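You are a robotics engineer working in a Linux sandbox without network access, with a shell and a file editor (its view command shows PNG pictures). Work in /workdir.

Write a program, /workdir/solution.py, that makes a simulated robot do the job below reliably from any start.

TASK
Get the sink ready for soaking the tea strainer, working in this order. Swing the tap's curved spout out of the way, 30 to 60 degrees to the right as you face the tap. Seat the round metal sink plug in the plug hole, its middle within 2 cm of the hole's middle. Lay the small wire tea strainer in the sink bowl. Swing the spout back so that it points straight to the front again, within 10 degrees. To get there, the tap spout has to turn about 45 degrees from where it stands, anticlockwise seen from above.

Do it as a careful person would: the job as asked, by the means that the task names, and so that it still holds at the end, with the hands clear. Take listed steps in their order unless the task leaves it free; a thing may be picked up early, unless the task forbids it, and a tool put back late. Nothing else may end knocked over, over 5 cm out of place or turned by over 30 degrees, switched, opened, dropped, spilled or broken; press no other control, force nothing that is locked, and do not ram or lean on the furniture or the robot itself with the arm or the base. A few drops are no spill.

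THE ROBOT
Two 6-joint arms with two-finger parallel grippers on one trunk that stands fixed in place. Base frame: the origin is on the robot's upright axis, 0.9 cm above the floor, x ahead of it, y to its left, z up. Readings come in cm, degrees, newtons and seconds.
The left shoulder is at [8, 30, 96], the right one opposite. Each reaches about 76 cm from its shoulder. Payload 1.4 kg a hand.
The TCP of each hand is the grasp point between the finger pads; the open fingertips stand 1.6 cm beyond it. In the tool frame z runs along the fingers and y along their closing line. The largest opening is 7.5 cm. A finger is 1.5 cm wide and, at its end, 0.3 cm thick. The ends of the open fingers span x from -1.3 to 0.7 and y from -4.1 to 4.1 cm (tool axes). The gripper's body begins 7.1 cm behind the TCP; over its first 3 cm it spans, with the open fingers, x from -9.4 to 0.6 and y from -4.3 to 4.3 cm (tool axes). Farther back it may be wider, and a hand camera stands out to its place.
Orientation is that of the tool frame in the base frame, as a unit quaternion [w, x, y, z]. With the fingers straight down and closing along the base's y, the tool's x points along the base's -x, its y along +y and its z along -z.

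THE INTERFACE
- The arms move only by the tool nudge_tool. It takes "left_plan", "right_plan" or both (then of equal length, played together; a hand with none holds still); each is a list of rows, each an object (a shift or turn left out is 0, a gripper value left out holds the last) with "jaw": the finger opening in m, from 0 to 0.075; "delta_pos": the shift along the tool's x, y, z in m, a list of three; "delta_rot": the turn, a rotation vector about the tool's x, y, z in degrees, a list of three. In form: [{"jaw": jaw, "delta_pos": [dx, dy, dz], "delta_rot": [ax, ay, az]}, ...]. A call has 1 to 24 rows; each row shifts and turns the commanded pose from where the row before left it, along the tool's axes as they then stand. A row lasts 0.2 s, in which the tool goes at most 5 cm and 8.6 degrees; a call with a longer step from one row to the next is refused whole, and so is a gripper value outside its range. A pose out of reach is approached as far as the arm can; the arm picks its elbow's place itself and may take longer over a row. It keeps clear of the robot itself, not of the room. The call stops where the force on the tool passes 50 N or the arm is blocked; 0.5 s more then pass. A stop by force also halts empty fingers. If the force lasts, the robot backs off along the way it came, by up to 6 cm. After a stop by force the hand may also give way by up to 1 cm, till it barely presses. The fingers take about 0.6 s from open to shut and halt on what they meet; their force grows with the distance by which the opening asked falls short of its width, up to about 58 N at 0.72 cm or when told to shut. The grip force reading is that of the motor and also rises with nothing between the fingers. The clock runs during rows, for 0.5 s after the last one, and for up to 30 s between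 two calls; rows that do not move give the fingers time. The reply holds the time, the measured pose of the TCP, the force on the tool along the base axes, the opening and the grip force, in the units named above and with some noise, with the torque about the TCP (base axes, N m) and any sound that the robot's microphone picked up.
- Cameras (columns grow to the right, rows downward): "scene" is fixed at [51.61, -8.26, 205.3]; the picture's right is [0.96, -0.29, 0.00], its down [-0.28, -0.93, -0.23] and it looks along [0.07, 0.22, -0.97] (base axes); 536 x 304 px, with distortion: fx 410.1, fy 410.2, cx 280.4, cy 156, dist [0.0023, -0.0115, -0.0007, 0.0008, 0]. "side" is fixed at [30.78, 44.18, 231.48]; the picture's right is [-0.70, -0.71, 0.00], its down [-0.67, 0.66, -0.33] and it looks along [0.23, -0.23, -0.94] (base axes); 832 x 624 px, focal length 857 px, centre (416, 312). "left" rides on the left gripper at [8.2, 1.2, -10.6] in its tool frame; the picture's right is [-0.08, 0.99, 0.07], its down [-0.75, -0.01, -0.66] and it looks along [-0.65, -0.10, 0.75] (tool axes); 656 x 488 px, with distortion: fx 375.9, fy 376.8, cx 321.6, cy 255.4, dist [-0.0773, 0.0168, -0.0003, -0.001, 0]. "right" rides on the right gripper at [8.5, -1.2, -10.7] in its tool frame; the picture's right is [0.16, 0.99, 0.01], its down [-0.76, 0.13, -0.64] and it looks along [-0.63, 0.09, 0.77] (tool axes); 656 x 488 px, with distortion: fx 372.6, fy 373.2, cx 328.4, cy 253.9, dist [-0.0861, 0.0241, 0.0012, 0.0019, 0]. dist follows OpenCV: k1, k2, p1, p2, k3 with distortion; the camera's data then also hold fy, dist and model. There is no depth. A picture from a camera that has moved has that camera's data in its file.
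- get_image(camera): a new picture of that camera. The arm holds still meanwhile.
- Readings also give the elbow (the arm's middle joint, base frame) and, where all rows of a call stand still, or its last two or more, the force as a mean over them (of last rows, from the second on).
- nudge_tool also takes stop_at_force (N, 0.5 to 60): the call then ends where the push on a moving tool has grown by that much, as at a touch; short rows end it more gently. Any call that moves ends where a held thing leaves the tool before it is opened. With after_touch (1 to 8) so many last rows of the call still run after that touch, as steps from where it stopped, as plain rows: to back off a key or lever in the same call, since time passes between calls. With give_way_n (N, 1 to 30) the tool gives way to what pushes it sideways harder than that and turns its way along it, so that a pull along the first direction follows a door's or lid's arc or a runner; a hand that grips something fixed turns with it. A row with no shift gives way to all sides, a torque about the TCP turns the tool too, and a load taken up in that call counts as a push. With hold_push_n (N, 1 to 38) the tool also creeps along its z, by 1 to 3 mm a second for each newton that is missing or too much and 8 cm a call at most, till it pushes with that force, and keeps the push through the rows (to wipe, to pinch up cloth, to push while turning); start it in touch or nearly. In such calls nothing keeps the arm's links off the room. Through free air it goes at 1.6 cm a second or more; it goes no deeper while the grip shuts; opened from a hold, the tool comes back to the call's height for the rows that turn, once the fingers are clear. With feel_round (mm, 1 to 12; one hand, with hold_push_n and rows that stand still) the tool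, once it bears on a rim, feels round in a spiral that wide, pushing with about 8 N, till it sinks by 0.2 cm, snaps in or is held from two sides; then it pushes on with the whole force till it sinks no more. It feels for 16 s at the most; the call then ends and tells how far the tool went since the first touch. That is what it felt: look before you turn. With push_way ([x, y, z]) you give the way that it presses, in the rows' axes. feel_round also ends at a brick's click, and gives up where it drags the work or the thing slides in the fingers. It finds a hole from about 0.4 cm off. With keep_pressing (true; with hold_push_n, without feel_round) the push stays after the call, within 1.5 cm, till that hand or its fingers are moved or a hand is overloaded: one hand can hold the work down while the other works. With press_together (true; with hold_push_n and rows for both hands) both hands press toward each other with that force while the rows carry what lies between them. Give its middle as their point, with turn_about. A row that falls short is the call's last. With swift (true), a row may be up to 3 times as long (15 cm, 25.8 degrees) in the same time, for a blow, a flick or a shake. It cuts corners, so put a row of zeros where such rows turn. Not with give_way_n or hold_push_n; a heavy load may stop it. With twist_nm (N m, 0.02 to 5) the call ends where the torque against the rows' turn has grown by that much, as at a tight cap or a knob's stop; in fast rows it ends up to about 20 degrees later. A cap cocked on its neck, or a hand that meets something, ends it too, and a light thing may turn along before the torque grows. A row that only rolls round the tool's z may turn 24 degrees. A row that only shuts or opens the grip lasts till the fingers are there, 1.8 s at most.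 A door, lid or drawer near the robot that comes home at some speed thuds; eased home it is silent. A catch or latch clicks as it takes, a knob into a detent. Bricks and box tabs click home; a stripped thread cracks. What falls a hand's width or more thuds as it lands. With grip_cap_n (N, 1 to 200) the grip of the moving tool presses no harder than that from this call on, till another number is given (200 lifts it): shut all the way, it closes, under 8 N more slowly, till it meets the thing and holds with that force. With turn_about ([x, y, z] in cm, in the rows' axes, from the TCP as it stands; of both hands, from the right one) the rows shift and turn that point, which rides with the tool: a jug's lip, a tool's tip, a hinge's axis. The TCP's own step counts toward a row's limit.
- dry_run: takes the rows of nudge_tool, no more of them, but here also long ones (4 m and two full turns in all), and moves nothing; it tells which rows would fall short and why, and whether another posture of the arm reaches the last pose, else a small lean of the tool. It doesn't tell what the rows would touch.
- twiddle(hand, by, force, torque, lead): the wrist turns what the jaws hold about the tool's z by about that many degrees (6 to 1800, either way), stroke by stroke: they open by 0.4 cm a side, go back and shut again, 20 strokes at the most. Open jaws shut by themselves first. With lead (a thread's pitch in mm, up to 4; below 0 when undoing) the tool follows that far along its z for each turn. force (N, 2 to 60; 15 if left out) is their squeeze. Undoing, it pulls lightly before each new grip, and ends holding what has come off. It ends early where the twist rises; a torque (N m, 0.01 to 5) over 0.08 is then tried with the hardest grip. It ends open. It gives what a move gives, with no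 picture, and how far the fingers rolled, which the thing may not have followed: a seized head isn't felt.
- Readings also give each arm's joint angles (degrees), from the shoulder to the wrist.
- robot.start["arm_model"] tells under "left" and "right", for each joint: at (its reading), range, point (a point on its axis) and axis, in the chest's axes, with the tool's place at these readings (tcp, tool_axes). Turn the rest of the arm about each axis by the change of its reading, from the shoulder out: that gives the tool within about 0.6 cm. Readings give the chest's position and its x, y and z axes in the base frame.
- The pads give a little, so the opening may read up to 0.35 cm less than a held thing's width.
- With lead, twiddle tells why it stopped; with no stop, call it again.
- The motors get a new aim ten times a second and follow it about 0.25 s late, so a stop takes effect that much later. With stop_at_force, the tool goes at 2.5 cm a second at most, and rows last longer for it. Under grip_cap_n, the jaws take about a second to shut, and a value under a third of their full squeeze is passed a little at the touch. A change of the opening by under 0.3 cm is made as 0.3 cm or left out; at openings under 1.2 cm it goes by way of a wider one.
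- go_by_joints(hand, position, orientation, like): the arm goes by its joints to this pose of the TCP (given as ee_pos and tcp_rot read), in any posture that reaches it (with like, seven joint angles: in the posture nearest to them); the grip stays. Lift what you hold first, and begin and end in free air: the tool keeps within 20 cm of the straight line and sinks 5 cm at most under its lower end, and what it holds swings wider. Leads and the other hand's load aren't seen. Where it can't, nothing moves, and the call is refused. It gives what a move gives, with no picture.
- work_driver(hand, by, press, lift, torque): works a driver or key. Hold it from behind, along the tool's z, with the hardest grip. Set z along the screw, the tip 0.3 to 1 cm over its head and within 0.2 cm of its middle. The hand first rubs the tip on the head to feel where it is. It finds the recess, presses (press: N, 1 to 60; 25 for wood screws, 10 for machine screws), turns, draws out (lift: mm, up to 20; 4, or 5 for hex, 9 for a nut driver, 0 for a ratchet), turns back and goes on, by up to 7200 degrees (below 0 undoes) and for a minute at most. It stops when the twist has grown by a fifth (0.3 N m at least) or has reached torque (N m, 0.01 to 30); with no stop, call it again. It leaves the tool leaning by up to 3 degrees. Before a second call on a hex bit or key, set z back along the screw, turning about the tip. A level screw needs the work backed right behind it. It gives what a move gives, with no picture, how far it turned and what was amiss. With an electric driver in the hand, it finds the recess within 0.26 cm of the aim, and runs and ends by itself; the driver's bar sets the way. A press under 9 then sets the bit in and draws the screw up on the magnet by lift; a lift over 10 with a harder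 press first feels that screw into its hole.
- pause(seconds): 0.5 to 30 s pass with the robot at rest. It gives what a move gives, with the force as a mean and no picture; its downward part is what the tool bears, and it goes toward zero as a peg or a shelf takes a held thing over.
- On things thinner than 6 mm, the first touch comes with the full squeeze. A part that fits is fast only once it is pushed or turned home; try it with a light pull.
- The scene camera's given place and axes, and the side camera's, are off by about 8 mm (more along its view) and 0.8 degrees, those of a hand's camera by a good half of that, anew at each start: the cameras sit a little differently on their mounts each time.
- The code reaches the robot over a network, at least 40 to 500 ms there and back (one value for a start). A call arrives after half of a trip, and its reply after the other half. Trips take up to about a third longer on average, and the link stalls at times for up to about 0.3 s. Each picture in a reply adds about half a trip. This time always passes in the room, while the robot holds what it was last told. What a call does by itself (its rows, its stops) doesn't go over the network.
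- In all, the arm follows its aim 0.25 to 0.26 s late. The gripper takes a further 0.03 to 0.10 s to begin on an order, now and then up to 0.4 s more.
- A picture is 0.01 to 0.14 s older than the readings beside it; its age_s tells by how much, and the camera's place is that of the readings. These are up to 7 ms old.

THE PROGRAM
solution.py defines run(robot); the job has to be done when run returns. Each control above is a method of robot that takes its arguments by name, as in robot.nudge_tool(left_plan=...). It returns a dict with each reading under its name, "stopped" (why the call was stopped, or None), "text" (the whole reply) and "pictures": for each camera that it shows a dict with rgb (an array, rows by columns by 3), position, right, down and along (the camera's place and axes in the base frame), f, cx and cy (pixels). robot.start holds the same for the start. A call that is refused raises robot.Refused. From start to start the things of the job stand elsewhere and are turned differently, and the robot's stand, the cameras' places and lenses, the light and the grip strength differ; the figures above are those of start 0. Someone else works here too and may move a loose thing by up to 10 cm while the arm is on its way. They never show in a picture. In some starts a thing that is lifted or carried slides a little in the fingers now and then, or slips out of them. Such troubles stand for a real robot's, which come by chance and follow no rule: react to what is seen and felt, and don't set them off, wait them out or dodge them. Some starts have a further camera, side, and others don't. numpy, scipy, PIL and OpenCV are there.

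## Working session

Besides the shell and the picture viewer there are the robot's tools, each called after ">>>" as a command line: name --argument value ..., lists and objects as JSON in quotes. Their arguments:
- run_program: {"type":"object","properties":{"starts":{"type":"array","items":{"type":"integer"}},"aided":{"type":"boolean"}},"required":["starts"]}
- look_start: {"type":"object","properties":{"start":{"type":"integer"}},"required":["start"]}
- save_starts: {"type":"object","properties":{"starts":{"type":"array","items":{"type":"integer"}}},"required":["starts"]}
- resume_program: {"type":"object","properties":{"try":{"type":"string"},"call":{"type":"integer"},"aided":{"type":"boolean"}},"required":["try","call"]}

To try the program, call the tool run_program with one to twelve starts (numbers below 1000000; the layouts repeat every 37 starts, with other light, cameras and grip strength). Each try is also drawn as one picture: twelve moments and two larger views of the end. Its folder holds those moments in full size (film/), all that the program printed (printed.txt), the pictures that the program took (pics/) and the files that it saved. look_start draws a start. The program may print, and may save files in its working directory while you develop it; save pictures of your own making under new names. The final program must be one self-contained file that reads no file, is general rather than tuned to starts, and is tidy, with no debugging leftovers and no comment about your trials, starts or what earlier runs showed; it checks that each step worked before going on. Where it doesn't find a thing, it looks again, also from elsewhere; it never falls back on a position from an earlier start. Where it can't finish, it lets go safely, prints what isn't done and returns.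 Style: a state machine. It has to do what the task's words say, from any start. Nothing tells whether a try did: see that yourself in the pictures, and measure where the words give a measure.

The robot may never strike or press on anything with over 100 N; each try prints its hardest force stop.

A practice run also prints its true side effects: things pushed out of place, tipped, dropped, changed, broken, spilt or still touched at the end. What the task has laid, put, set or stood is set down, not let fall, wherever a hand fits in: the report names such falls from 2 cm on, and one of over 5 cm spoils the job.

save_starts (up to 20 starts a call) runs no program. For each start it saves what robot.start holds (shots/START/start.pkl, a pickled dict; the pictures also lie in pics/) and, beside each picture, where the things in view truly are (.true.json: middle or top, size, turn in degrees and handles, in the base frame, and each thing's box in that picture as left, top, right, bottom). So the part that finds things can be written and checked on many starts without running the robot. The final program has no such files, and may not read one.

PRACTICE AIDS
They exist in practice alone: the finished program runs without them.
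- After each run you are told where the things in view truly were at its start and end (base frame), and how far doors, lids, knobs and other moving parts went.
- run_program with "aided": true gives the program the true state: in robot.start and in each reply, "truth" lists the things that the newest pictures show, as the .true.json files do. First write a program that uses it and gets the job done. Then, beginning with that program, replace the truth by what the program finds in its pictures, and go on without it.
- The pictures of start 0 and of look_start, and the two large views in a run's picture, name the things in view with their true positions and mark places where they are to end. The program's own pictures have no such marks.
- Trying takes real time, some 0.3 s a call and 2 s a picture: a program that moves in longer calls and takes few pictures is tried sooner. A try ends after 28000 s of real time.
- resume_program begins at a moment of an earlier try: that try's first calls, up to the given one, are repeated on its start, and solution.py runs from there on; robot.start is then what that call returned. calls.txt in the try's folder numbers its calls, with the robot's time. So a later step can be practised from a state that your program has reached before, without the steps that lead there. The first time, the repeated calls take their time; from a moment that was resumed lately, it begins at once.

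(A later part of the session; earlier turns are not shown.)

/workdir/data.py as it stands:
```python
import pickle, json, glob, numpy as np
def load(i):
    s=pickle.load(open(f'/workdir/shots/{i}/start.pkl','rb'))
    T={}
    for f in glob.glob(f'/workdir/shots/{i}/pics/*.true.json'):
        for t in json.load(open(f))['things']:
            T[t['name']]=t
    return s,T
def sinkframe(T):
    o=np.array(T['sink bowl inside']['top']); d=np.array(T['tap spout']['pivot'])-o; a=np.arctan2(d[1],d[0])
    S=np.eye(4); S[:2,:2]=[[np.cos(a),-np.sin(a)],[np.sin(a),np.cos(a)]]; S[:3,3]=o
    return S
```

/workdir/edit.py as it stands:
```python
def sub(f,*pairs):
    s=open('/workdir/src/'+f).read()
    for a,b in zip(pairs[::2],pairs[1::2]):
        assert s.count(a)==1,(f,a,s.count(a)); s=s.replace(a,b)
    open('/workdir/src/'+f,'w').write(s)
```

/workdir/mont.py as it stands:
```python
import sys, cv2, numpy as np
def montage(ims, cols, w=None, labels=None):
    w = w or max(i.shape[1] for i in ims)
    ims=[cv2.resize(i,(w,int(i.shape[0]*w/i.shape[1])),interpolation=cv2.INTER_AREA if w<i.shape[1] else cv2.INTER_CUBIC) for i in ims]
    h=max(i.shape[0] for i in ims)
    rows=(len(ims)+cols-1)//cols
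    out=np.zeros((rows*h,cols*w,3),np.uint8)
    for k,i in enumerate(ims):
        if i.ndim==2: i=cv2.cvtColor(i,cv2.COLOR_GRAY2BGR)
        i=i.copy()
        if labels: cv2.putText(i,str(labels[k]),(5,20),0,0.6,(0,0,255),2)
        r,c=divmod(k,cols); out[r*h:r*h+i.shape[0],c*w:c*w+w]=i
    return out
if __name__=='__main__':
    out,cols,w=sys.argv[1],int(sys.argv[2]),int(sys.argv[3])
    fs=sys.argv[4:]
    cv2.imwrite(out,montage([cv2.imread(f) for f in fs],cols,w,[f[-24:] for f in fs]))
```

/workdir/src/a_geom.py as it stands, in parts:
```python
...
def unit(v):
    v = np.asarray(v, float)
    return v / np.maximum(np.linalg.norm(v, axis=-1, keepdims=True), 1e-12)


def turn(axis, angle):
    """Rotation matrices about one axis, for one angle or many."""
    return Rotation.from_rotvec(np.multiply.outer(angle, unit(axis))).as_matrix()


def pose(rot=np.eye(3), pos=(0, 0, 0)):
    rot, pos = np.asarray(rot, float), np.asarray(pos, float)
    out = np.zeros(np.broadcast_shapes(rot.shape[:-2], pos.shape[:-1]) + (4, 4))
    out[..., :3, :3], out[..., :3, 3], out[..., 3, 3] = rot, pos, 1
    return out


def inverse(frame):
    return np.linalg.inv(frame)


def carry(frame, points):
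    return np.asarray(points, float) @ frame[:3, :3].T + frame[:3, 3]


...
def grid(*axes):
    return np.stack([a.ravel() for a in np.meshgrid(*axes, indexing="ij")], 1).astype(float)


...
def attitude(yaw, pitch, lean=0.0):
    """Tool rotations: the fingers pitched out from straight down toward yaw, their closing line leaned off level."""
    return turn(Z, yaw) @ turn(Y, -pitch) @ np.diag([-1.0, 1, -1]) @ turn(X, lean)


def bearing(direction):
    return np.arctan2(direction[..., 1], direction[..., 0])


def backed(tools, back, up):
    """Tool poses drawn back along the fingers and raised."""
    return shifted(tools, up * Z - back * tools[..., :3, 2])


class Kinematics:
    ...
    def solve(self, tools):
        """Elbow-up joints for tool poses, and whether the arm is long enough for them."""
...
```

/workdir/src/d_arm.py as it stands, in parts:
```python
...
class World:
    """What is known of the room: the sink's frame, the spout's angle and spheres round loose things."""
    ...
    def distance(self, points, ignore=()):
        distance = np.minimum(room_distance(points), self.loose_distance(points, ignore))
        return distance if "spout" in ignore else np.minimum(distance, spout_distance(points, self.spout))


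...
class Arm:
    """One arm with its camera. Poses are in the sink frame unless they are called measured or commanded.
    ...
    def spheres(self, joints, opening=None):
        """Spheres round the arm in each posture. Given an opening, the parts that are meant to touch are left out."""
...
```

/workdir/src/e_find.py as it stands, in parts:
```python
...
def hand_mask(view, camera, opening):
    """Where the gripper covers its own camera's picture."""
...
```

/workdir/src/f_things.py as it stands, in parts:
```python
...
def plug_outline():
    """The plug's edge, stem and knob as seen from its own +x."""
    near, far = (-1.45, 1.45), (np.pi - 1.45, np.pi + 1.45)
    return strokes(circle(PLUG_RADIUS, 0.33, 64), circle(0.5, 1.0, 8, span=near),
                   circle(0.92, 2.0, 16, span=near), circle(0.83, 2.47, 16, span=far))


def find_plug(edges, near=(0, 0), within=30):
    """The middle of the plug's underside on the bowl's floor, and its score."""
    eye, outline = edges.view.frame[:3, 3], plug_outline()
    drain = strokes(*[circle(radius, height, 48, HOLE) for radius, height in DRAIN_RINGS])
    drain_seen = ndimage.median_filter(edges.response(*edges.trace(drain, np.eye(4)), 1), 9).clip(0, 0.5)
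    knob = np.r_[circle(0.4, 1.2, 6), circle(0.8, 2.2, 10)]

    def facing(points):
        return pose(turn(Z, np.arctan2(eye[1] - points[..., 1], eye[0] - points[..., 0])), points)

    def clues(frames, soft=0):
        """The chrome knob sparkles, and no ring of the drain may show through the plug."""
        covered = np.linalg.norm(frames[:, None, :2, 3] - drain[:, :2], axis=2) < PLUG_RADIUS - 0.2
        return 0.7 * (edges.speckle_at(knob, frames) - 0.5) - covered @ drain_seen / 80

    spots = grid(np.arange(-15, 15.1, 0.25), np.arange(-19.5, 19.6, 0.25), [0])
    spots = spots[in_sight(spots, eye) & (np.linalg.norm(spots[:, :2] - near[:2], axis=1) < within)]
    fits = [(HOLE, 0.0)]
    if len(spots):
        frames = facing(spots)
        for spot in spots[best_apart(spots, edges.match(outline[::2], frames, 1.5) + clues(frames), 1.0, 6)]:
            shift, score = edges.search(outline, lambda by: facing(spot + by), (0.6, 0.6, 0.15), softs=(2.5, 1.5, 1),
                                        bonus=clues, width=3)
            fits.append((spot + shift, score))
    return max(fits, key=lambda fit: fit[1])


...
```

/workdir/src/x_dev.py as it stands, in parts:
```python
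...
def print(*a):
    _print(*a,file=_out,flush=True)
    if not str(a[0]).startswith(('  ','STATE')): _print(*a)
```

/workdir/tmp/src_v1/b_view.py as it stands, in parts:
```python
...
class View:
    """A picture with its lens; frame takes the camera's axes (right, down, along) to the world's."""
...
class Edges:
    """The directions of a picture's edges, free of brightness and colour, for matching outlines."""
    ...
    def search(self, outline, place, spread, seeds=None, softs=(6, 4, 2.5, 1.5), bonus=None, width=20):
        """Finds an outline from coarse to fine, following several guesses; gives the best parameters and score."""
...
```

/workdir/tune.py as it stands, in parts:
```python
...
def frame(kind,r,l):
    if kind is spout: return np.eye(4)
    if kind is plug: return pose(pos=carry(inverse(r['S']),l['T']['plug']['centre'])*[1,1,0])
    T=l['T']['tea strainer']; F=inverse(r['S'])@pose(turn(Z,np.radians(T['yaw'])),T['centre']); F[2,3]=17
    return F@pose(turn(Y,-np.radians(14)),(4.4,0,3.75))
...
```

```bash
cd /workdir && export OMP_NUM_THREADS=1 OPENBLAS_NUM_THREADS=1 && cat > t19.py <<'E'
from dev import *
print(sorted(load(i)[1]['plug']['size'][0] for i in range(0,40,3)))
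def fp(edges,near,mode):
    eye, outline = edges.view.frame[:3, 3], plug_outline()
    def facing(points): return pose(turn(Z, np.arctan2(eye[1] - points[..., 1], eye[0] - points[..., 0])), points)
    spot=near*(1,1,0)
    def place(v):
        f=facing(spot+v*(1,1,0)); f[...,:3,:3]*=1+mode*v[...,2,None,None]; return f
    sh,sc=edges.search(outline,place,(.6,.6,.02),softs=(2.5,1.5,1),width=3)
    return spot+sh*(1,1,0),sc,sh[2]
R=[]
for d in sorted(glob.glob('runs/015_*')):
    L=pickle.load(open(d+'/log.pkl','rb'))
    for i,l in enumerate(L[:16]):
        f=[x for x in l['found'] if x[0]=='plug' and x[2]>.45]
        if not f: continue
        v=View(l['pic']); v.frame=l['true']@l['cam']; e=Edges(v,hand_mask(v,l['cam'],l['w']))
        t=carry(inverse(l['S']),l['T']['plug']['centre'])*(1,1,0)
        if np.linalg.norm(f[0][1]-t)>2: continue
        s=t-v.frame[:3,3]; a=unit(s*(1,1,0)); b=np.cross(Z,a); el=np.degrees(np.arcsin(-unit(s)[2]))
        r=[f[0][1:],fp(e,f[0][1],0),fp(e,f[0][1],1)]
        R.append([el]+[(x[0]-t)@a for x in r])
        print(d[-7:],i,l['tag'][:4],'el%.0f d%.0f'%(el,np.linalg.norm(s)),*['| %+.1f %+.1f %.2f'%((x[0]-t)@a,(x[0]-t)@b,x[1]) for x in r],'%.3f'%r[2][2],l['T']['plug']['size'][0])
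R=np.array(R)
for m in (R[:,0]<55,R[:,0]>=55): print(m.sum(),R[m,1:].mean(0),R[m,1:].std(0))
E
python t19.py
```

```text
[6.8, 6.8, 6.8, 6.8, 6.8, 6.8, 6.8, 6.8, 6.8, 6.8, 6.8, 6.8, 6.8, 6.8]
_start0 3 find el47 d45 | -0.1 -0.1 0.80 | -0.2 -0.0 0.63 | -0.2 +0.0 0.69 0.016 6.8
_start0 4 find el53 d26 | -0.5 +0.1 0.66 | -0.5 +0.1 0.54 | -0.5 +0.1 0.52 0.008 6.8
_start0 5 take el35 d19 | +0.1 -0.1 0.60 | +0.1 -0.2 0.52 | +0.1 -0.1 0.52 -0.004 6.8
_start0 6 find el56 d35 | -0.4 -0.0 0.80 | +0.0 +0.0 0.60 | -0.2 +0.0 0.65 0.051 6.8
_start0 7 take el31 d19 | -0.3 -0.1 0.46 | -0.2 -0.1 0.35 | -0.2 -0.1 0.34 0.006 6.8
_start0 9 find el60 d26 | -0.0 +0.1 0.72 | -0.0 +0.1 0.65 | -0.0 +0.1 0.64 -0.007 6.8
start19 3 find el63 d53 | -0.1 +0.1 0.91 | -0.1 +0.1 0.70 | -0.2 +0.2 0.74 -0.045 6.8
start19 4 find el75 d26 | +0.1 -0.0 0.93 | +0.1 -0.0 0.77 | +0.1 -0.0 0.76 -0.005 6.8
start19 5 take el51 d20 | +0.2 -0.0 0.55 | +0.2 -0.0 0.50 | +0.1 -0.0 0.48 -0.007 6.8
start19 7 find el57 d26 | -0.1 -0.2 0.63 | +0.2 +0.0 0.57 | -0.1 -0.0 0.64 0.060 6.8
start19 15 chec el74 d27 | +0.2 -0.1 0.66 | +0.2 -0.1 0.63 | +0.3 -0.3 0.57 0.040 6.8
start25 4 find el58 d39 | -0.0 +0.1 0.78 | +0.1 +0.1 0.58 | -0.1 +0.0 0.61 0.082 6.8
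start25 5 find el72 d25 | +0.2 +0.0 0.79 | +0.1 +0.1 0.66 | +0.1 +0.1 0.66 -0.010 6.8
start25 6 take el39 d20 | +0.5 -0.1 0.72 | +0.5 -0.1 0.59 | +0.5 -0.1 0.58 0.004 6.8
start25 8 find el59 d25 | +0.2 -0.0 0.72 | +0.1 -0.0 0.62 | +0.1 -0.0 0.64 -0.006 6.8
_start3 3 find el35 d48 | +0.4 +0.2 0.55 | +0.2 +0.2 0.36 | -0.3 +0.3 0.37 -0.005 6.8
_start3 4 find el49 d31 | -0.2 +0.1 0.67 | -0.1 -0.1 0.46 | +0.0 -0.0 0.50 0.023 6.8
_start3 5 take el24 d21 | -0.5 -0.1 0.66 | -0.6 -0.1 0.46 | -0.5 -0.2 0.45 0.043 6.8
_start3 6 find el47 d30 | -0.2 -0.1 0.68 | +0.3 -0.2 0.46 | +0.0 -0.1 0.51 0.019 6.8
_start3 7 take el27 d22 | -0.6 -0.1 0.60 | -0.1 -0.2 0.44 | -0.4 -0.1 0.50 -0.064 6.8
_start3 8 find el38 d30 | -0.8 -0.2 0.67 | -0.5 -0.2 0.47 | -0.4 -0.2 0.48 0.016 6.8
_start3 9 take el43 d22 | +0.3 -0.1 0.72 | +0.3 -0.1 0.53 | -0.1 -0.2 0.45 0.066 6.8
_start3 10 find el56 d34 | +0.2 -0.1 0.67 | +0.2 -0.1 0.47 | -0.2 -0.1 0.48 0.029 6.8
_start3 11 take el34 d21 | +0.3 +0.0 0.68 | +0.2 -0.0 0.51 | -0.2 -0.1 0.43 0.006 6.8
_start3 12 find el41 d32 | +0.1 +0.0 0.61 | -0.1 -0.7 0.41 | -0.1 -0.7 0.41 -0.001 6.8
_start3 13 take el34 d21 | -0.7 +0.0 0.66 | -0.4 +0.0 0.43 | -0.4 +0.0 0.50 0.026 6.8
_start3 14 find el53 d29 | -0.6 -0.3 0.65 | -0.4 -0.3 0.49 | -0.5 -0.2 0.49 0.029 6.8
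_start3 15 take el45 d23 | -0.1 -0.1 0.58 | +0.0 -0.1 0.43 | +0.0 -0.1 0.44 0.005 6.8
_start4 3 find el56 d69 | +0.1 -0.3 0.88 | -0.1 -0.3 0.69 | -0.2 -0.4 0.67 0.013 6.8
_start4 4 find el54 d27 | -0.2 -0.3 0.63 | -0.2 -0.4 0.47 | -0.3 +0.2 0.51 -0.022 6.8
_start4 5 take el33 d18 | -1.3 +0.0 0.64 | +0.1 +0.0 0.51 | -0.4 +0.0 0.51 0.063 6.8
_start4 7 find el72 d24 | +0.2 +0.1 0.63 | +0.2 +0.1 0.55 | +0.2 +0.1 0.55 -0.003 6.8
_start4 8 take el37 d18 | +0.7 +0.0 0.53 | +0.2 +0.0 0.44 | +0.2 -0.1 0.46 0.023 6.8
_start4 10 find el64 d26 | -0.2 +0.2 0.57 | +0.1 -0.1 0.60 | +0.1 -0.0 0.60 -0.001 6.8
_start4 11 take el35 d18 | -0.8 -0.1 0.55 | -0.4 -0.1 0.45 | -0.5 -0.1 0.53 0.027 6.8
_start4 13 find el67 d25 | +0.2 -0.0 0.64 | +0.1 -0.0 0.54 | +0.1 -0.0 0.53 0.001 6.8
_start9 3 find el59 d49 | -0.4 +0.2 0.66 | -0.4 +0.2 0.47 | -0.4 +0.2 0.49 -0.021 6.8
_start9 4 find el61 d31 | +0.1 +0.0 0.73 | +0.1 +0.0 0.61 | +0.1 +0.0 0.61 0.001 6.8
_start9 5 take el32 d19 | +0.0 +0.1 0.67 | -0.1 +0.1 0.54 | -0.0 +0.1 0.53 -0.001 6.8
_start9 7 find el53 d25 | -0.3 -0.1 0.58 | -0.3 -0.1 0.52 | -0.3 -0.1 0.52 0.001 6.8
_start9 14 chec el71 d30 | +0.1 -0.1 0.70 | +0.2 -0.1 0.68 | +0.2 -0.1 0.71 0.013 6.8
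24 [-0.19 -0.08 -0.18] [0.46 0.29 0.26]
17 [ 0.02  0.06 -0.01] [0.18 0.16 0.19]
```

```bash
cd /workdir && python - <<'E'
from edit import sub
sub('src/f_things.py','''            shift, score = edges.search(outline, lambda by: facing(spot + by), (0.6, 0.6, 0.15), softs=(2.5, 1.5, 1),
                                        bonus=clues, width=3)
            fits.append((spot + shift, score))''','''            shift, score = edges.search(outline, lambda by: facing(spot + by @ (X, Y)), (0.6, 0.6), softs=(2.5, 1.5, 1),
                                        bonus=clues, width=3)
            fits.append((spot + shift @ (X, Y), score))''')
E
sed -n '/STATE find_plug/,$p' runs/015_start3/trace.txt | sed 's/truth (array(/T/; s/the right forearm leant on something/LEANT/' | cut -c1-190 | head -44
```

```text
STATE find_plug
     travel r t42 [-10.8  -8.   18.8] y36 p14 l10 lag [ 0.   0.1 -0.4] F [-2. -1.  0.] w 7.5 0.1 cl7.5 
   look 3 0.64 [-10.7  -7.8  19. ] y36 p14 l10
   FOUND plug 0.55 [ 1.8 18.5 -0.1] T[ 1.8, 18.1, -0.1]), 0)
     travel r t46 [-6.7  9.1 14.2] y-46 p-4 l31 lag [ 0.2  0.2 -0.6] F [-5.  1.  1.] w 7.5 0.0 cl5.8 
   look 4 0.62 [-6.6  8.9 13.9] y-46 p-4 l31
   FOUND plug 0.67 [ 1.6 18.1 -0.1] T[ 1.8, 18.1, -0.1]), 0)
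STATE take_plug
   plan left inf
   plan right inf
   drag left inf [-1.1 18.2  2.1] y68 p6 l-29
   drag right 9.5 [-0.4 15.5  1.7] y19 p46 l41
   drag right 9.5 [-0.4 15.5  1.7] y19 p46 l41
     travel r t54 [-1.6 13.6  7.9] y18 p45 l40 lag [ 0.1  0.3 -0.4] F [-7.  1.  2.] w 0.0 0.0 cl-0.2 
   look 5 0.76 [-1.8 13.5  7.5] y18 p45 l40
   FOUND plug 0.66 [ 1.4 17.7 -0. ] T[ 1.8, 18.1, -0.1]), 0)
     settle r t56 [-1.3 14.4  4.7] y19 p46 l40 lag [ 0.1  0.2 -0.5] F [-9.  2.  2.] w 0.0 0.0 cl0.5 
     settle r t58 [-0.3 15.2  2.1] y19 p46 l40 lag [-0.2  0.3 -0.8] F [-7.  0.  2.] w 0.0 0.1 cl1.3 
     settle r t59 [-0.4 15.2  2.1] y19 p46 l40 lag [-0.3  0.4 -0.3] F [ 2. -0.  0.] w 0.0 0.2 cl1.3 
     settle r t60 [-0.4 15.2  2.1] y20 p47 l41 lag [-0.4  0.4 -0.5] F [ 4. -1. -2.] w 0.0 0.0 cl1.2 
     settle r t61 [-0.4 15.2  2.1] y19 p47 l41 lag [-0.5  0.4 -0.6] F [ 0. -0.  0.] w 0.0 0.0 cl1.1 
     set_jaw r t63 [-0.4 15.2  2.1] y19 p47 l41 lag [-0.5  0.4 -0.6] F [ 0. -1.  0.] w 0.0 0.1 cl1.1 
     glide r t67 [-2.6  8.5  2.5] y18 p49 l40 lag [-0.6  3.2 -0.2] F [13. -7. -4.] w 0.0 0.1 cl-1.3  LEANT, up to 26 N
     release r t69 [-2.6  8.5  2.5] y18 p49 l40 lag [-0.6  3.2 -0.1] F [13. -7. -4.] w 0.0 0.1 cl-1.3  LEANT, up to 9 N
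     release r t70 [-2.8  7.2  8.1] y20 p54 l38 lag [-1.3  2.9 -0.5] F [10. -5. -5.] w 0.0 0.1 cl-1.6  LEANT, up to 11 N
STATE find_plug
     travel r t75 [-3.1  7.8 14.6] y-41 p-2 l47 lag [ 0.3 -0.2  1.4] F [ 2.  0. -2.] w 7.5 0.1 cl4.3 
   look 6 0.73 [-3.   8.  14.6] y-41 p-2 l47
   FOUND plug 0.68 [ 1.7 17.8  0.3] T[ 1.8, 18.1, -0.1]), 0)
STATE take_plug
   plan left inf
   plan right inf
   drag left inf [-1.  17.9  2.5] y68 p6 l-29
   drag right 7.5 [-0.4 15.4  2.2] y91 p49 l-32
   drag right 7.5 [-0.4 15.4  2.2] y91 p49 l-32
     travel r t84 [-1.  13.3  8.9] y90 p49 l-33 lag [-0.   0.4 -0.8] F [-2. -1.  1.] w 0.0 0.1 cl5.3 
   look 7 0.68 [-1.1 12.9  8.8] y90 p49 l-32
   FOUND plug 0.60 [ 1.9 17.5 -0.1] T[ 1.8, 18.1, -0.1]), 0)
     settle r t87 [-0.7 14.2  4.4] y91 p48 l-32 lag [-0.   0.4 -0.5] F [-8.  0.  1.] w 0.0 0.0 cl3.2 
     settle r t89 [-0.2 15.1  2.3] y91 p49 l-32 lag [-0.2  0.3 -1. ] F [-9.  0.  3.] w 0.0 0.0 cl1.1 
     settle r t90 [-0.2 15.2  2.2] y91 p49 l-33 lag [-0.4  0.3 -1.3] F [-7. -1.  3.] w 0.0 0.1 cl0.9 
     settle r t91 [-0.1 15.2  2.2] y91 p49 l-33 lag [-0.6  0.3 -1.7] F [-5.  0.  2.] w 0.0 0.0 cl0.9 
     settle r t92 [-0.  15.2  2.3] y91 p49 l-33 lag [-1.   0.3 -2.2] F [-6.  0.  3.] w 0.0 0.1 cl0.9 
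     set_jaw r t94 [-0.  15.2  2.3] y91 p49 l-33 lag [-1.   0.3 -2.2] F [-6. -0.  4.] w 0.0 0.0 cl0.9 Traceback (most recent call last):
  File "<stdin>", line 2, in <module>
  File "/workdir/edit.py", line 2, in sub
    s=open('/workdir/src/'+f).read()
      ~~~~^^^^^^^^^^^^^^^^^^^
FileNotFoundError: [Errno 2] No such file or directory: '/workdir/src/src/f_things.py'
```

```bash
cd /workdir && export OMP_NUM_THREADS=1 OPENBLAS_NUM_THREADS=1 && python - <<'E'
from edit import sub
sub('f_things.py','''            shift, score = edges.search(outline, lambda by: facing(spot + by), (0.6, 0.6, 0.15), softs=(2.5, 1.5, 1),
                                        bonus=clues, width=3)
            fits.append((spot + shift, score))''','''            shift, score = edges.search(outline, lambda by: facing(spot + by @ (X, Y)), (0.6, 0.6), softs=(2.5, 1.5, 1),
                                        bonus=clues, width=3)
            fits.append((spot + shift @ (X, Y), score))''')
E
cat > t20.py <<'E'
from dev import *
import dev; dev.fit_camera=lambda p,c,o:c
class F: pass
s,T=load(3); w=World(); w.sink=S=sinkframe(T); f=F(); f.start=s
A=[Arm(f,h,w) for h in('left','right')]; w.spout=np.radians(45)
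P=carry(inverse(S),T['plug']['centre'])*[1,1,0]
print([a.foot for a in A],A[1].kin.lengths,A[1].kin.centre_in_tool,A[1].kin.shoulder,np.degrees(A[1].kin.limits).T)
a=A[1]
o=np.radians(grid(np.arange(-20,21,4),np.arange(30,80,1.5),np.arange(-180,180,10))); yaw,pitch,roll=o.T
rots=attitude(bearing(P-a.foot)+yaw,pitch)@turn(Z,roll)
for back in (0,.5,1,1.3,2,3):
    tools=backed(pose(rots,P+2.2*Z),back,0); q,room=a.solve(tools); ok=np.where(room>.02)[0]
    if not len(ok): print(back,'none'); continue
    pts,r=a.spheres(q[ok],3); D=w.distance(pts)-r; c=D.min(1)
    for m in (np.abs(roll[ok])<.5,np.abs(roll[ok])<.8,np.abs(roll[ok])<2,np.abs(roll[ok])>2.3):
        if not m.any(): continue
        k=np.where(m,c,-99).argmax(); print(back,'cl %.1f'%c[k],np.degrees(o[ok[k]]),'q',np.degrees(q[ok[k]]).round(),'fore %.1f hand %.1f'%(D[k,:16].min(),D[k,16:].min()),D[k].argmin(),pts[k,D[k].argmin()])
E
python t20.py
```

```text
[array([-94.72,   4.46,  18.51]), array([-49.46, -34.92,  18.51])] [26.4  25.22  7.4 ] [ -4.4   -0.   -16.64] [ 2. 96.] [[-148.    -88.     15.48  -88.      2.   -118.  ]
 [ 173.    118.    175.     88.    178.    118.  ]]
0 cl -2.7 [  4.   67.5 -20. ] q [ -3.  95.  20.  -2.  87. -21.] fore -1.7 hand -2.7 34 [-4.24  4.11 -0.94]
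0 cl -1.5 [ 12.  66. -40.] q [ -3.  93.  24.  -3.  79. -45.] fore -1.5 hand -0.5 12 [-18.44  -1.25  18.79]
0 cl -1.3 [-16.  57.  90.] q [ -3.  94.  23.   8. 103.  99.] fore -1.3 hand -0.3 12 [-18.27  -1.38  18.96]
0.5 cl -2.2 [  0.  66. -20.] q [ -2.  93.  24.  -2.  91. -19.] fore -2.0 hand -2.2 34 [-5.57  4.18 -0.36]
0.5 cl -0.6 [ 16.   64.5 -40. ] q [ -4.  91.  27.  -1.  75. -48.] fore -0.6 hand 0.0 12 [-17.85  -1.78  19.67]
0.5 cl -0.5 [ 20.   58.5 -70. ] q [ -4.  93.  22.   9.  72. -81.] fore -0.5 hand 1.9 12 [-17.96  -1.57  19.85]
1 cl -1.1 [  4.  63. -20.] q [ -3.  92.  22.   3.  87. -22.] fore -0.8 hand -1.1 34 [-4.94  3.27  0.66]
1 cl 0.1 [ 20.  63. -40.] q [ -5.  90.  26.   2.  70. -50.] fore 0.1 hand 0.6 12 [-17.23  -2.31  20.38]
1 cl 0.2 [-8.  58.5 60. ] q [-5. 91. 23.  7. 95. 63.] fore 0.2 hand 1.9 12 [-17.38  -2.08  20.51]
1.3 cl -0.6 [  4.   61.5 -20. ] q [ -3.  93.  19.   7.  87. -22.] fore -0.3 hand -0.6 34 [-5.14  3.05  1.22]
1.3 cl 0.6 [ 20.   61.5 -40. ] q [ -5.  90.  25.   5.  71. -51.] fore 0.6 hand 1.2 12 [-17.21  -2.28  20.9 ]
1.3 cl 0.7 [ -8.  51. 100.] q [ -5.  90.  25.  14.  94. 104.] fore 0.7 hand 1.2 12 [-17.13  -2.34  20.95]
2 cl 0.2 [  0.  60. -20.] q [ -2.  89.  25.   7.  91. -19.] fore 0.3 hand 0.2 34 [-6.6   3.12  1.99]
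2 cl 1.4 [ 20.   58.5 -40. ] q [ -5.  90.  23.  11.  71. -52.] fore 1.4 hand 2.3 3 [-28.98 -15.24  22.67]
2 cl 1.6 [ -4.  48. 110.] q [ -6.  89.  26.  18.  91. 111.] fore 1.6 hand 1.7 12 [-16.67  -2.78  21.8 ]
3 cl 1.6 [  0.  57. -20.] q [ -2.  87.  25.  11.  91. -19.] fore 1.7 hand 1.6 34 [-7.18  2.52  3.4 ]
3 cl 2.4 [ 20.  57. -40.] q [ -5.  85.  31.  10.  71. -53.] fore 2.4 hand 3.3 11 [-14.58   0.04  21.69]
3 cl 2.7 [  0.   49.5 100. ] q [-7. 85. 32. 13. 87. 97.] fore 2.7 hand 3.1 11 [-13.47  -1.25  21.01]
```

```bash
cd /workdir && export OMP_NUM_THREADS=1 OPENBLAS_NUM_THREADS=1 && grep FOUND runs/015_start3/trace.txt | sed 's/.*truth//' | uniq -c; grep -E '^     (settle|set_jaw|glide|release|travel)' runs/015_start3/trace.txt | sed -E 's/ +([a-z_]+) r t([0-9]+).*lag (\[[^]]*\]).* cl([-0-9.]+) *(.*)/\1 \4 \5/; s/the right (.*) leant on something, up to/L(\1)/' | awk '$2<1.0 || NF>2' | tr '\n' ';' | sed 's/settle/s/g; s/release/r/g; s/glide/g/g; s/set_jaw/j/g; s/(forearm)//g'
```

```text
      1  0.0
      1  45.2
      7  (array([ 1.8, 18.1, -0.1]), 0)
      2  (array([ 1.7, 18. , -0.1]), 0)
      4  (array([ 1.3, 17.7, -0.1]), 0)
      2  (array([ 1.3, 17.6, -0.1]), 0)
      4  (array([ 1.4, 17.6, -0.1]), 0)
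      2  (array([ 1.5, 17.7, -0.1]), 0)
travel -0.2 ;s 0.5 ;g -1.3 L 26 N;r -1.3 L 9 N;r -1.6 L 11 N;s 0.9 ;s 0.9 ;s 0.9 ;j 0.9 ;g 0.1 L 35 N;r 0.1 L 16 N;r 2.1 L 16 N;travel -0.2 ;s 0.7 ;s 0.9 ;s 0.2 ;s 0.7 ;s 0.7 ;j 0.7 ;g -0.2 L 35 N hardest press of base, trunk or arm so far: 33 N;r -0.2 L 12 N hardest press of base, trunk or arm so far: 33 N;r -1.7 L 15 N hardest press of base, trunk or arm so far: 33 N;travel 10.2 hardest press of base, trunk or arm so far: 33 N;travel -0.3 hardest press of base, trunk or arm so far: 33 N;s 0.5 hardest press of base, trunk or arm so far: 33 N;s 0.9 hardest press of base, trunk or arm so far: 33 N;s 0.9 hardest press of base, trunk or arm so far: 33 N;s 0.8 hardest press of base, trunk or arm so far: 33 N;s 0.7 hardest press of base, trunk or arm so far: 33 N;j 0.7 hardest press of base, trunk or arm so far: 33 N;g -1.6 L 30 N hardest press of base, trunk or arm so far: 33 N;r -1.6 L 9 N hardest press of base, trunk or arm so far: 33 N;r -2.0 L 13 N hardest press of base, trunk or arm so far: 33 N;travel 3.5 hardest press of base, trunk or arm so far: 33 N;travel 4.4 hardest press of base, trunk or arm so far: 33 N;s 2.9 hardest press of base, trunk or arm so far: 33 N;s 1.1 hardest press of base, trunk or arm so far: 33 N;j 1.1 hardest press of base, trunk or arm so far: 33 N;g 0.3 L 29 N hardest press of base, trunk or arm so far: 33 N;r 0.3 L 10 N hardest press of base, trunk or arm so far: 33 N;r 0.9 L 10 N hardest press of base, trunk or arm so far: 33 N;travel 4.9 hardest press of base, trunk or arm so far: 33 N;travel 3.5 hardest press of base, trunk or arm so far: 33 N;s 2.9 hardest press of base, trunk or arm so far: 33 N;s 2.9 hardest press of base, trunk or arm so far: 33 N;s 2.8 hardest press of base, trunk or arm so far: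 33 N;s 3.5 hardest press of base, trunk or arm so far: 33 N;s 1.2 hardest press of base, trunk or arm so far: 33 N;s 0.7 hardest press of base, trunk or arm so far: 33 N;j 0.6 hardest press of base, trunk or arm so far: 33 N;g -0.3 L 24 N hardest press of base, trunk or arm so far: 33 N;r -0.3 L 7 N hardest press of base, trunk or arm so far: 33 N;r 0.2 L 7 N hardest press of base, trunk or arm so far: 33 N;travel 5.2 hardest press of base, trunk or arm so far: 33 N;travel 5.1 hardest press of base, trunk or arm so far: 33 N;s 3.3 hardest press of base, trunk or arm so far: 33 N;s 0.7 hardest press of base, trunk or arm so far: 33 N;s 0.7 hardest press of base, trunk or arm so far: 33 N;s 0.7 hardest press of base, trunk or arm so far: 33 N;s 0.4 hardest press of base, trunk or arm so far: 33 N;j 0.4 hardest press of base, trunk or arm so far: 33 N;g 0.4 L 30 N hardest press of base, trunk or arm so far: 33 N;r 0.4 L 8 N hardest press of base, trunk or arm so far: 33 N;r 2.4 L 7 N hardest press of base, trunk or arm so far: 33 N;travel 6.5 hardest press of base, trunk or arm so far: 33 N;travel 0.2 hardest press of base, trunk or arm so far: 33 N;s 0.1 hardest press of base, trunk or arm so far: 33 N;s 0.6 hardest press of base, trunk or arm so far: 33 N;j 0.6 hardest press of base, trunk or arm so far: 33 N;g -1.4 L 28 N hardest press of base, trunk or arm so far: 33 N;r -1.4 L 17 N hardest press of base, trunk or arm so far: 33 N;r -1.7 L 18 N hardest press of base, trunk or arm so far: 33 N;travel 7.4 hardest press of base, trunk or arm so far: 33 N;travel 5.4 hardest press of base, trunk or arm so far: 33 N;s 3.3 hardest press of base, trunk or arm so far: 33 N;s 0.3 hardest press of base, trunk or arm so far: 33 N;s 0.1 hardest press of base, trunk or arm so far: 33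 N;s 0.2 hardest press of base, trunk or arm so far: 33 N;s 0.1 hardest press of base, trunk or arm so far: 33 N;j 0.1 hardest press of base, trunk or arm so far: 33 N;g 0.3 L 29 N hardest press of base, trunk or arm so far: 33 N;r 0.3 L 8 N hardest press of base, trunk or arm so far: 33 N;r 2.1 L 8 N hardest press of base, trunk or arm so far: 33 N;travel 5.5 hardest press of base, trunk or arm so far: 33 N;travel 4.9 hardest press of base, trunk or arm so far: 33 N;s 3.2 hardest press of base, trunk or arm so far: 33 N;s 1.3 hardest press of base, trunk or arm so far: 33 N;j 1.3 hardest press of base, trunk or arm so far: 33 N;g 0.2 L 33 N hardest press of base, trunk or arm so far: 33 N;r 0.2 L 10 N hardest press of base, trunk or arm so far: 33 N;r 2.2 L 10 N hardest press of base, trunk or arm so far: 33 N;travel 10.3 hardest press of base, trunk or arm so far: 33 N;
```

```bash
cd /workdir && export OMP_NUM_THREADS=1 OPENBLAS_NUM_THREADS=1 && cat > t21.py <<'E'
from dev import *
import dev; dev.fit_camera=lambda p,c,o:c
class F: pass
s,T=load(3); w=World(); w.sink=S=sinkframe(T); f=F(); f.start=s
a=Arm(f,'right',w); w.spout=np.radians(45)
M=pickle.load(open('runs/015_start3/moves.pkl','rb'))
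for i,m in enumerate(M):
    if m['h']!='right': continue
    pts,r=a.spheres(m['q'][None],3); D=(w.distance(pts)-r)[0,:20]; k=D.argmin()
    L='leant' in m['text']
    if (L and 'leant' not in M[i-1]['text']) or (D[k]<0.6 and not L): print(i,'L' if L else ' ',k,'%.1f'%D[k],pts[0,k].round(1),np.degrees(m['q']).round(),np.degrees(m['cmd']-m['q']).round(1)[:5])
E
python t21.py | cut -c1-130; ls runs/015_start3/film | head -20
```

```text
21 L 10 0.6 [-14.2  -5.4  17.3] [-10.  67.  76. -20.  82.  42.] [ 2.3 -1.   1.6  0.9 -1.6]
32 L 10 0.3 [-15.2  -3.5  19.3] [ -8.  65.  74. -14.  72. -54.] [ 3.3 -0.2  2.  -0.1 -0.2]
39   3 0.1 [-29.4 -14.8  21.4] [ -4.  93.  17.  24. 101.  88.] [ 0.1  0.9 -0.4  0.6 -0. ]
44 L 10 0.4 [-15.4  -2.8  19.6] [ -7.  65.  73.  -6. 101.  87.] [ 3.4  0.   1.8  0.1 -0. ]
55 L 11 0.4 [-16.1  -6.4  20.2] [-10.  68.  74. -15.  88.  65.] [ 2.2 -1.3  1.7  0.3 -1.6]
63 L 10 0.6 [-16.5  -3.   20.6] [ -6.  62.  77. -10.  74. -75.] [ 2.9  0.7  2.  -0.4  0. ]
75 L 18 -0.0 [-14.1  -0.5  18.1] [ -5.  63.  74.  -1.  76. -96.] [ 2.4  0.8  0.7 -0.2 -0. ]
84   11 0.5 [-16.1   1.8  20.4] [ -3.  88.  26.  11.  82. -38.] [ 0.1  0.8 -0.1  1.9 -0.2]
85   11 0.5 [-16.1   1.8  20.4] [ -3.  88.  26.  11.  82. -38.] [ 0.1  0.8 -0.1  1.9 -0.2]
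86 L 10 0.5 [-16.2  -1.5  20.4] [ -5.  64.  72. -10.  82. -38.] [ 2.7  0.1  1.9 -0.9  0.1]
94 L 10 0.3 [-14.8  -4.5  18.7] [ -9.  65.  76. -17.  87.  36.] [ 2.8 -1.   2.7 -0.4 -0.5]
100   11 0.6 [-16.5   2.   20.6] [ -2.  87.  28.   9.  86. -25.] [ 0.3  1.  -1.1  0.6  0. ]
101   11 0.4 [-16.5   2.   20.5] [ -2.  88.  27.   9.  86. -25.] [ 0.2  1.5 -1.8  1.1 -0. ]
102   11 0.4 [-16.5   2.   20.4] [ -2.  88.  27.   9.  87. -25.] [ 0.1  1.8 -1.9  1.7 -0.2]
103   11 0.3 [-16.5   2.1  20.3] [ -2.  89.  25.  10.  86. -25.] [ 0.   1.3 -0.8  1.9 -0. ]
104   11 0.3 [-16.5   2.1  20.3] [ -2.  89.  25.  10.  86. -25.] [ 0.   1.3 -0.8  1.9 -0. ]
105 L 10 0.6 [-16.5  -1.   20.6] [ -5.  65.  71. -10.  87. -25.] [ 2.6  0.3  1.3 -0.2 -0.1]
113 L 10 0.4 [-15.8  -3.9  20.1] [ -8.  62.  77. -11.  72. -66.] [ 2.8  0.4  1.3 -0.7  0.1]
00_0s.png
01_15s.png
02_38s.png
03_67s.png
04_87s.png
05_110s.png
06_132s.png
07_158s.png
08_192s.png
09_241s.png
10_288s.png
11_336s.png
```

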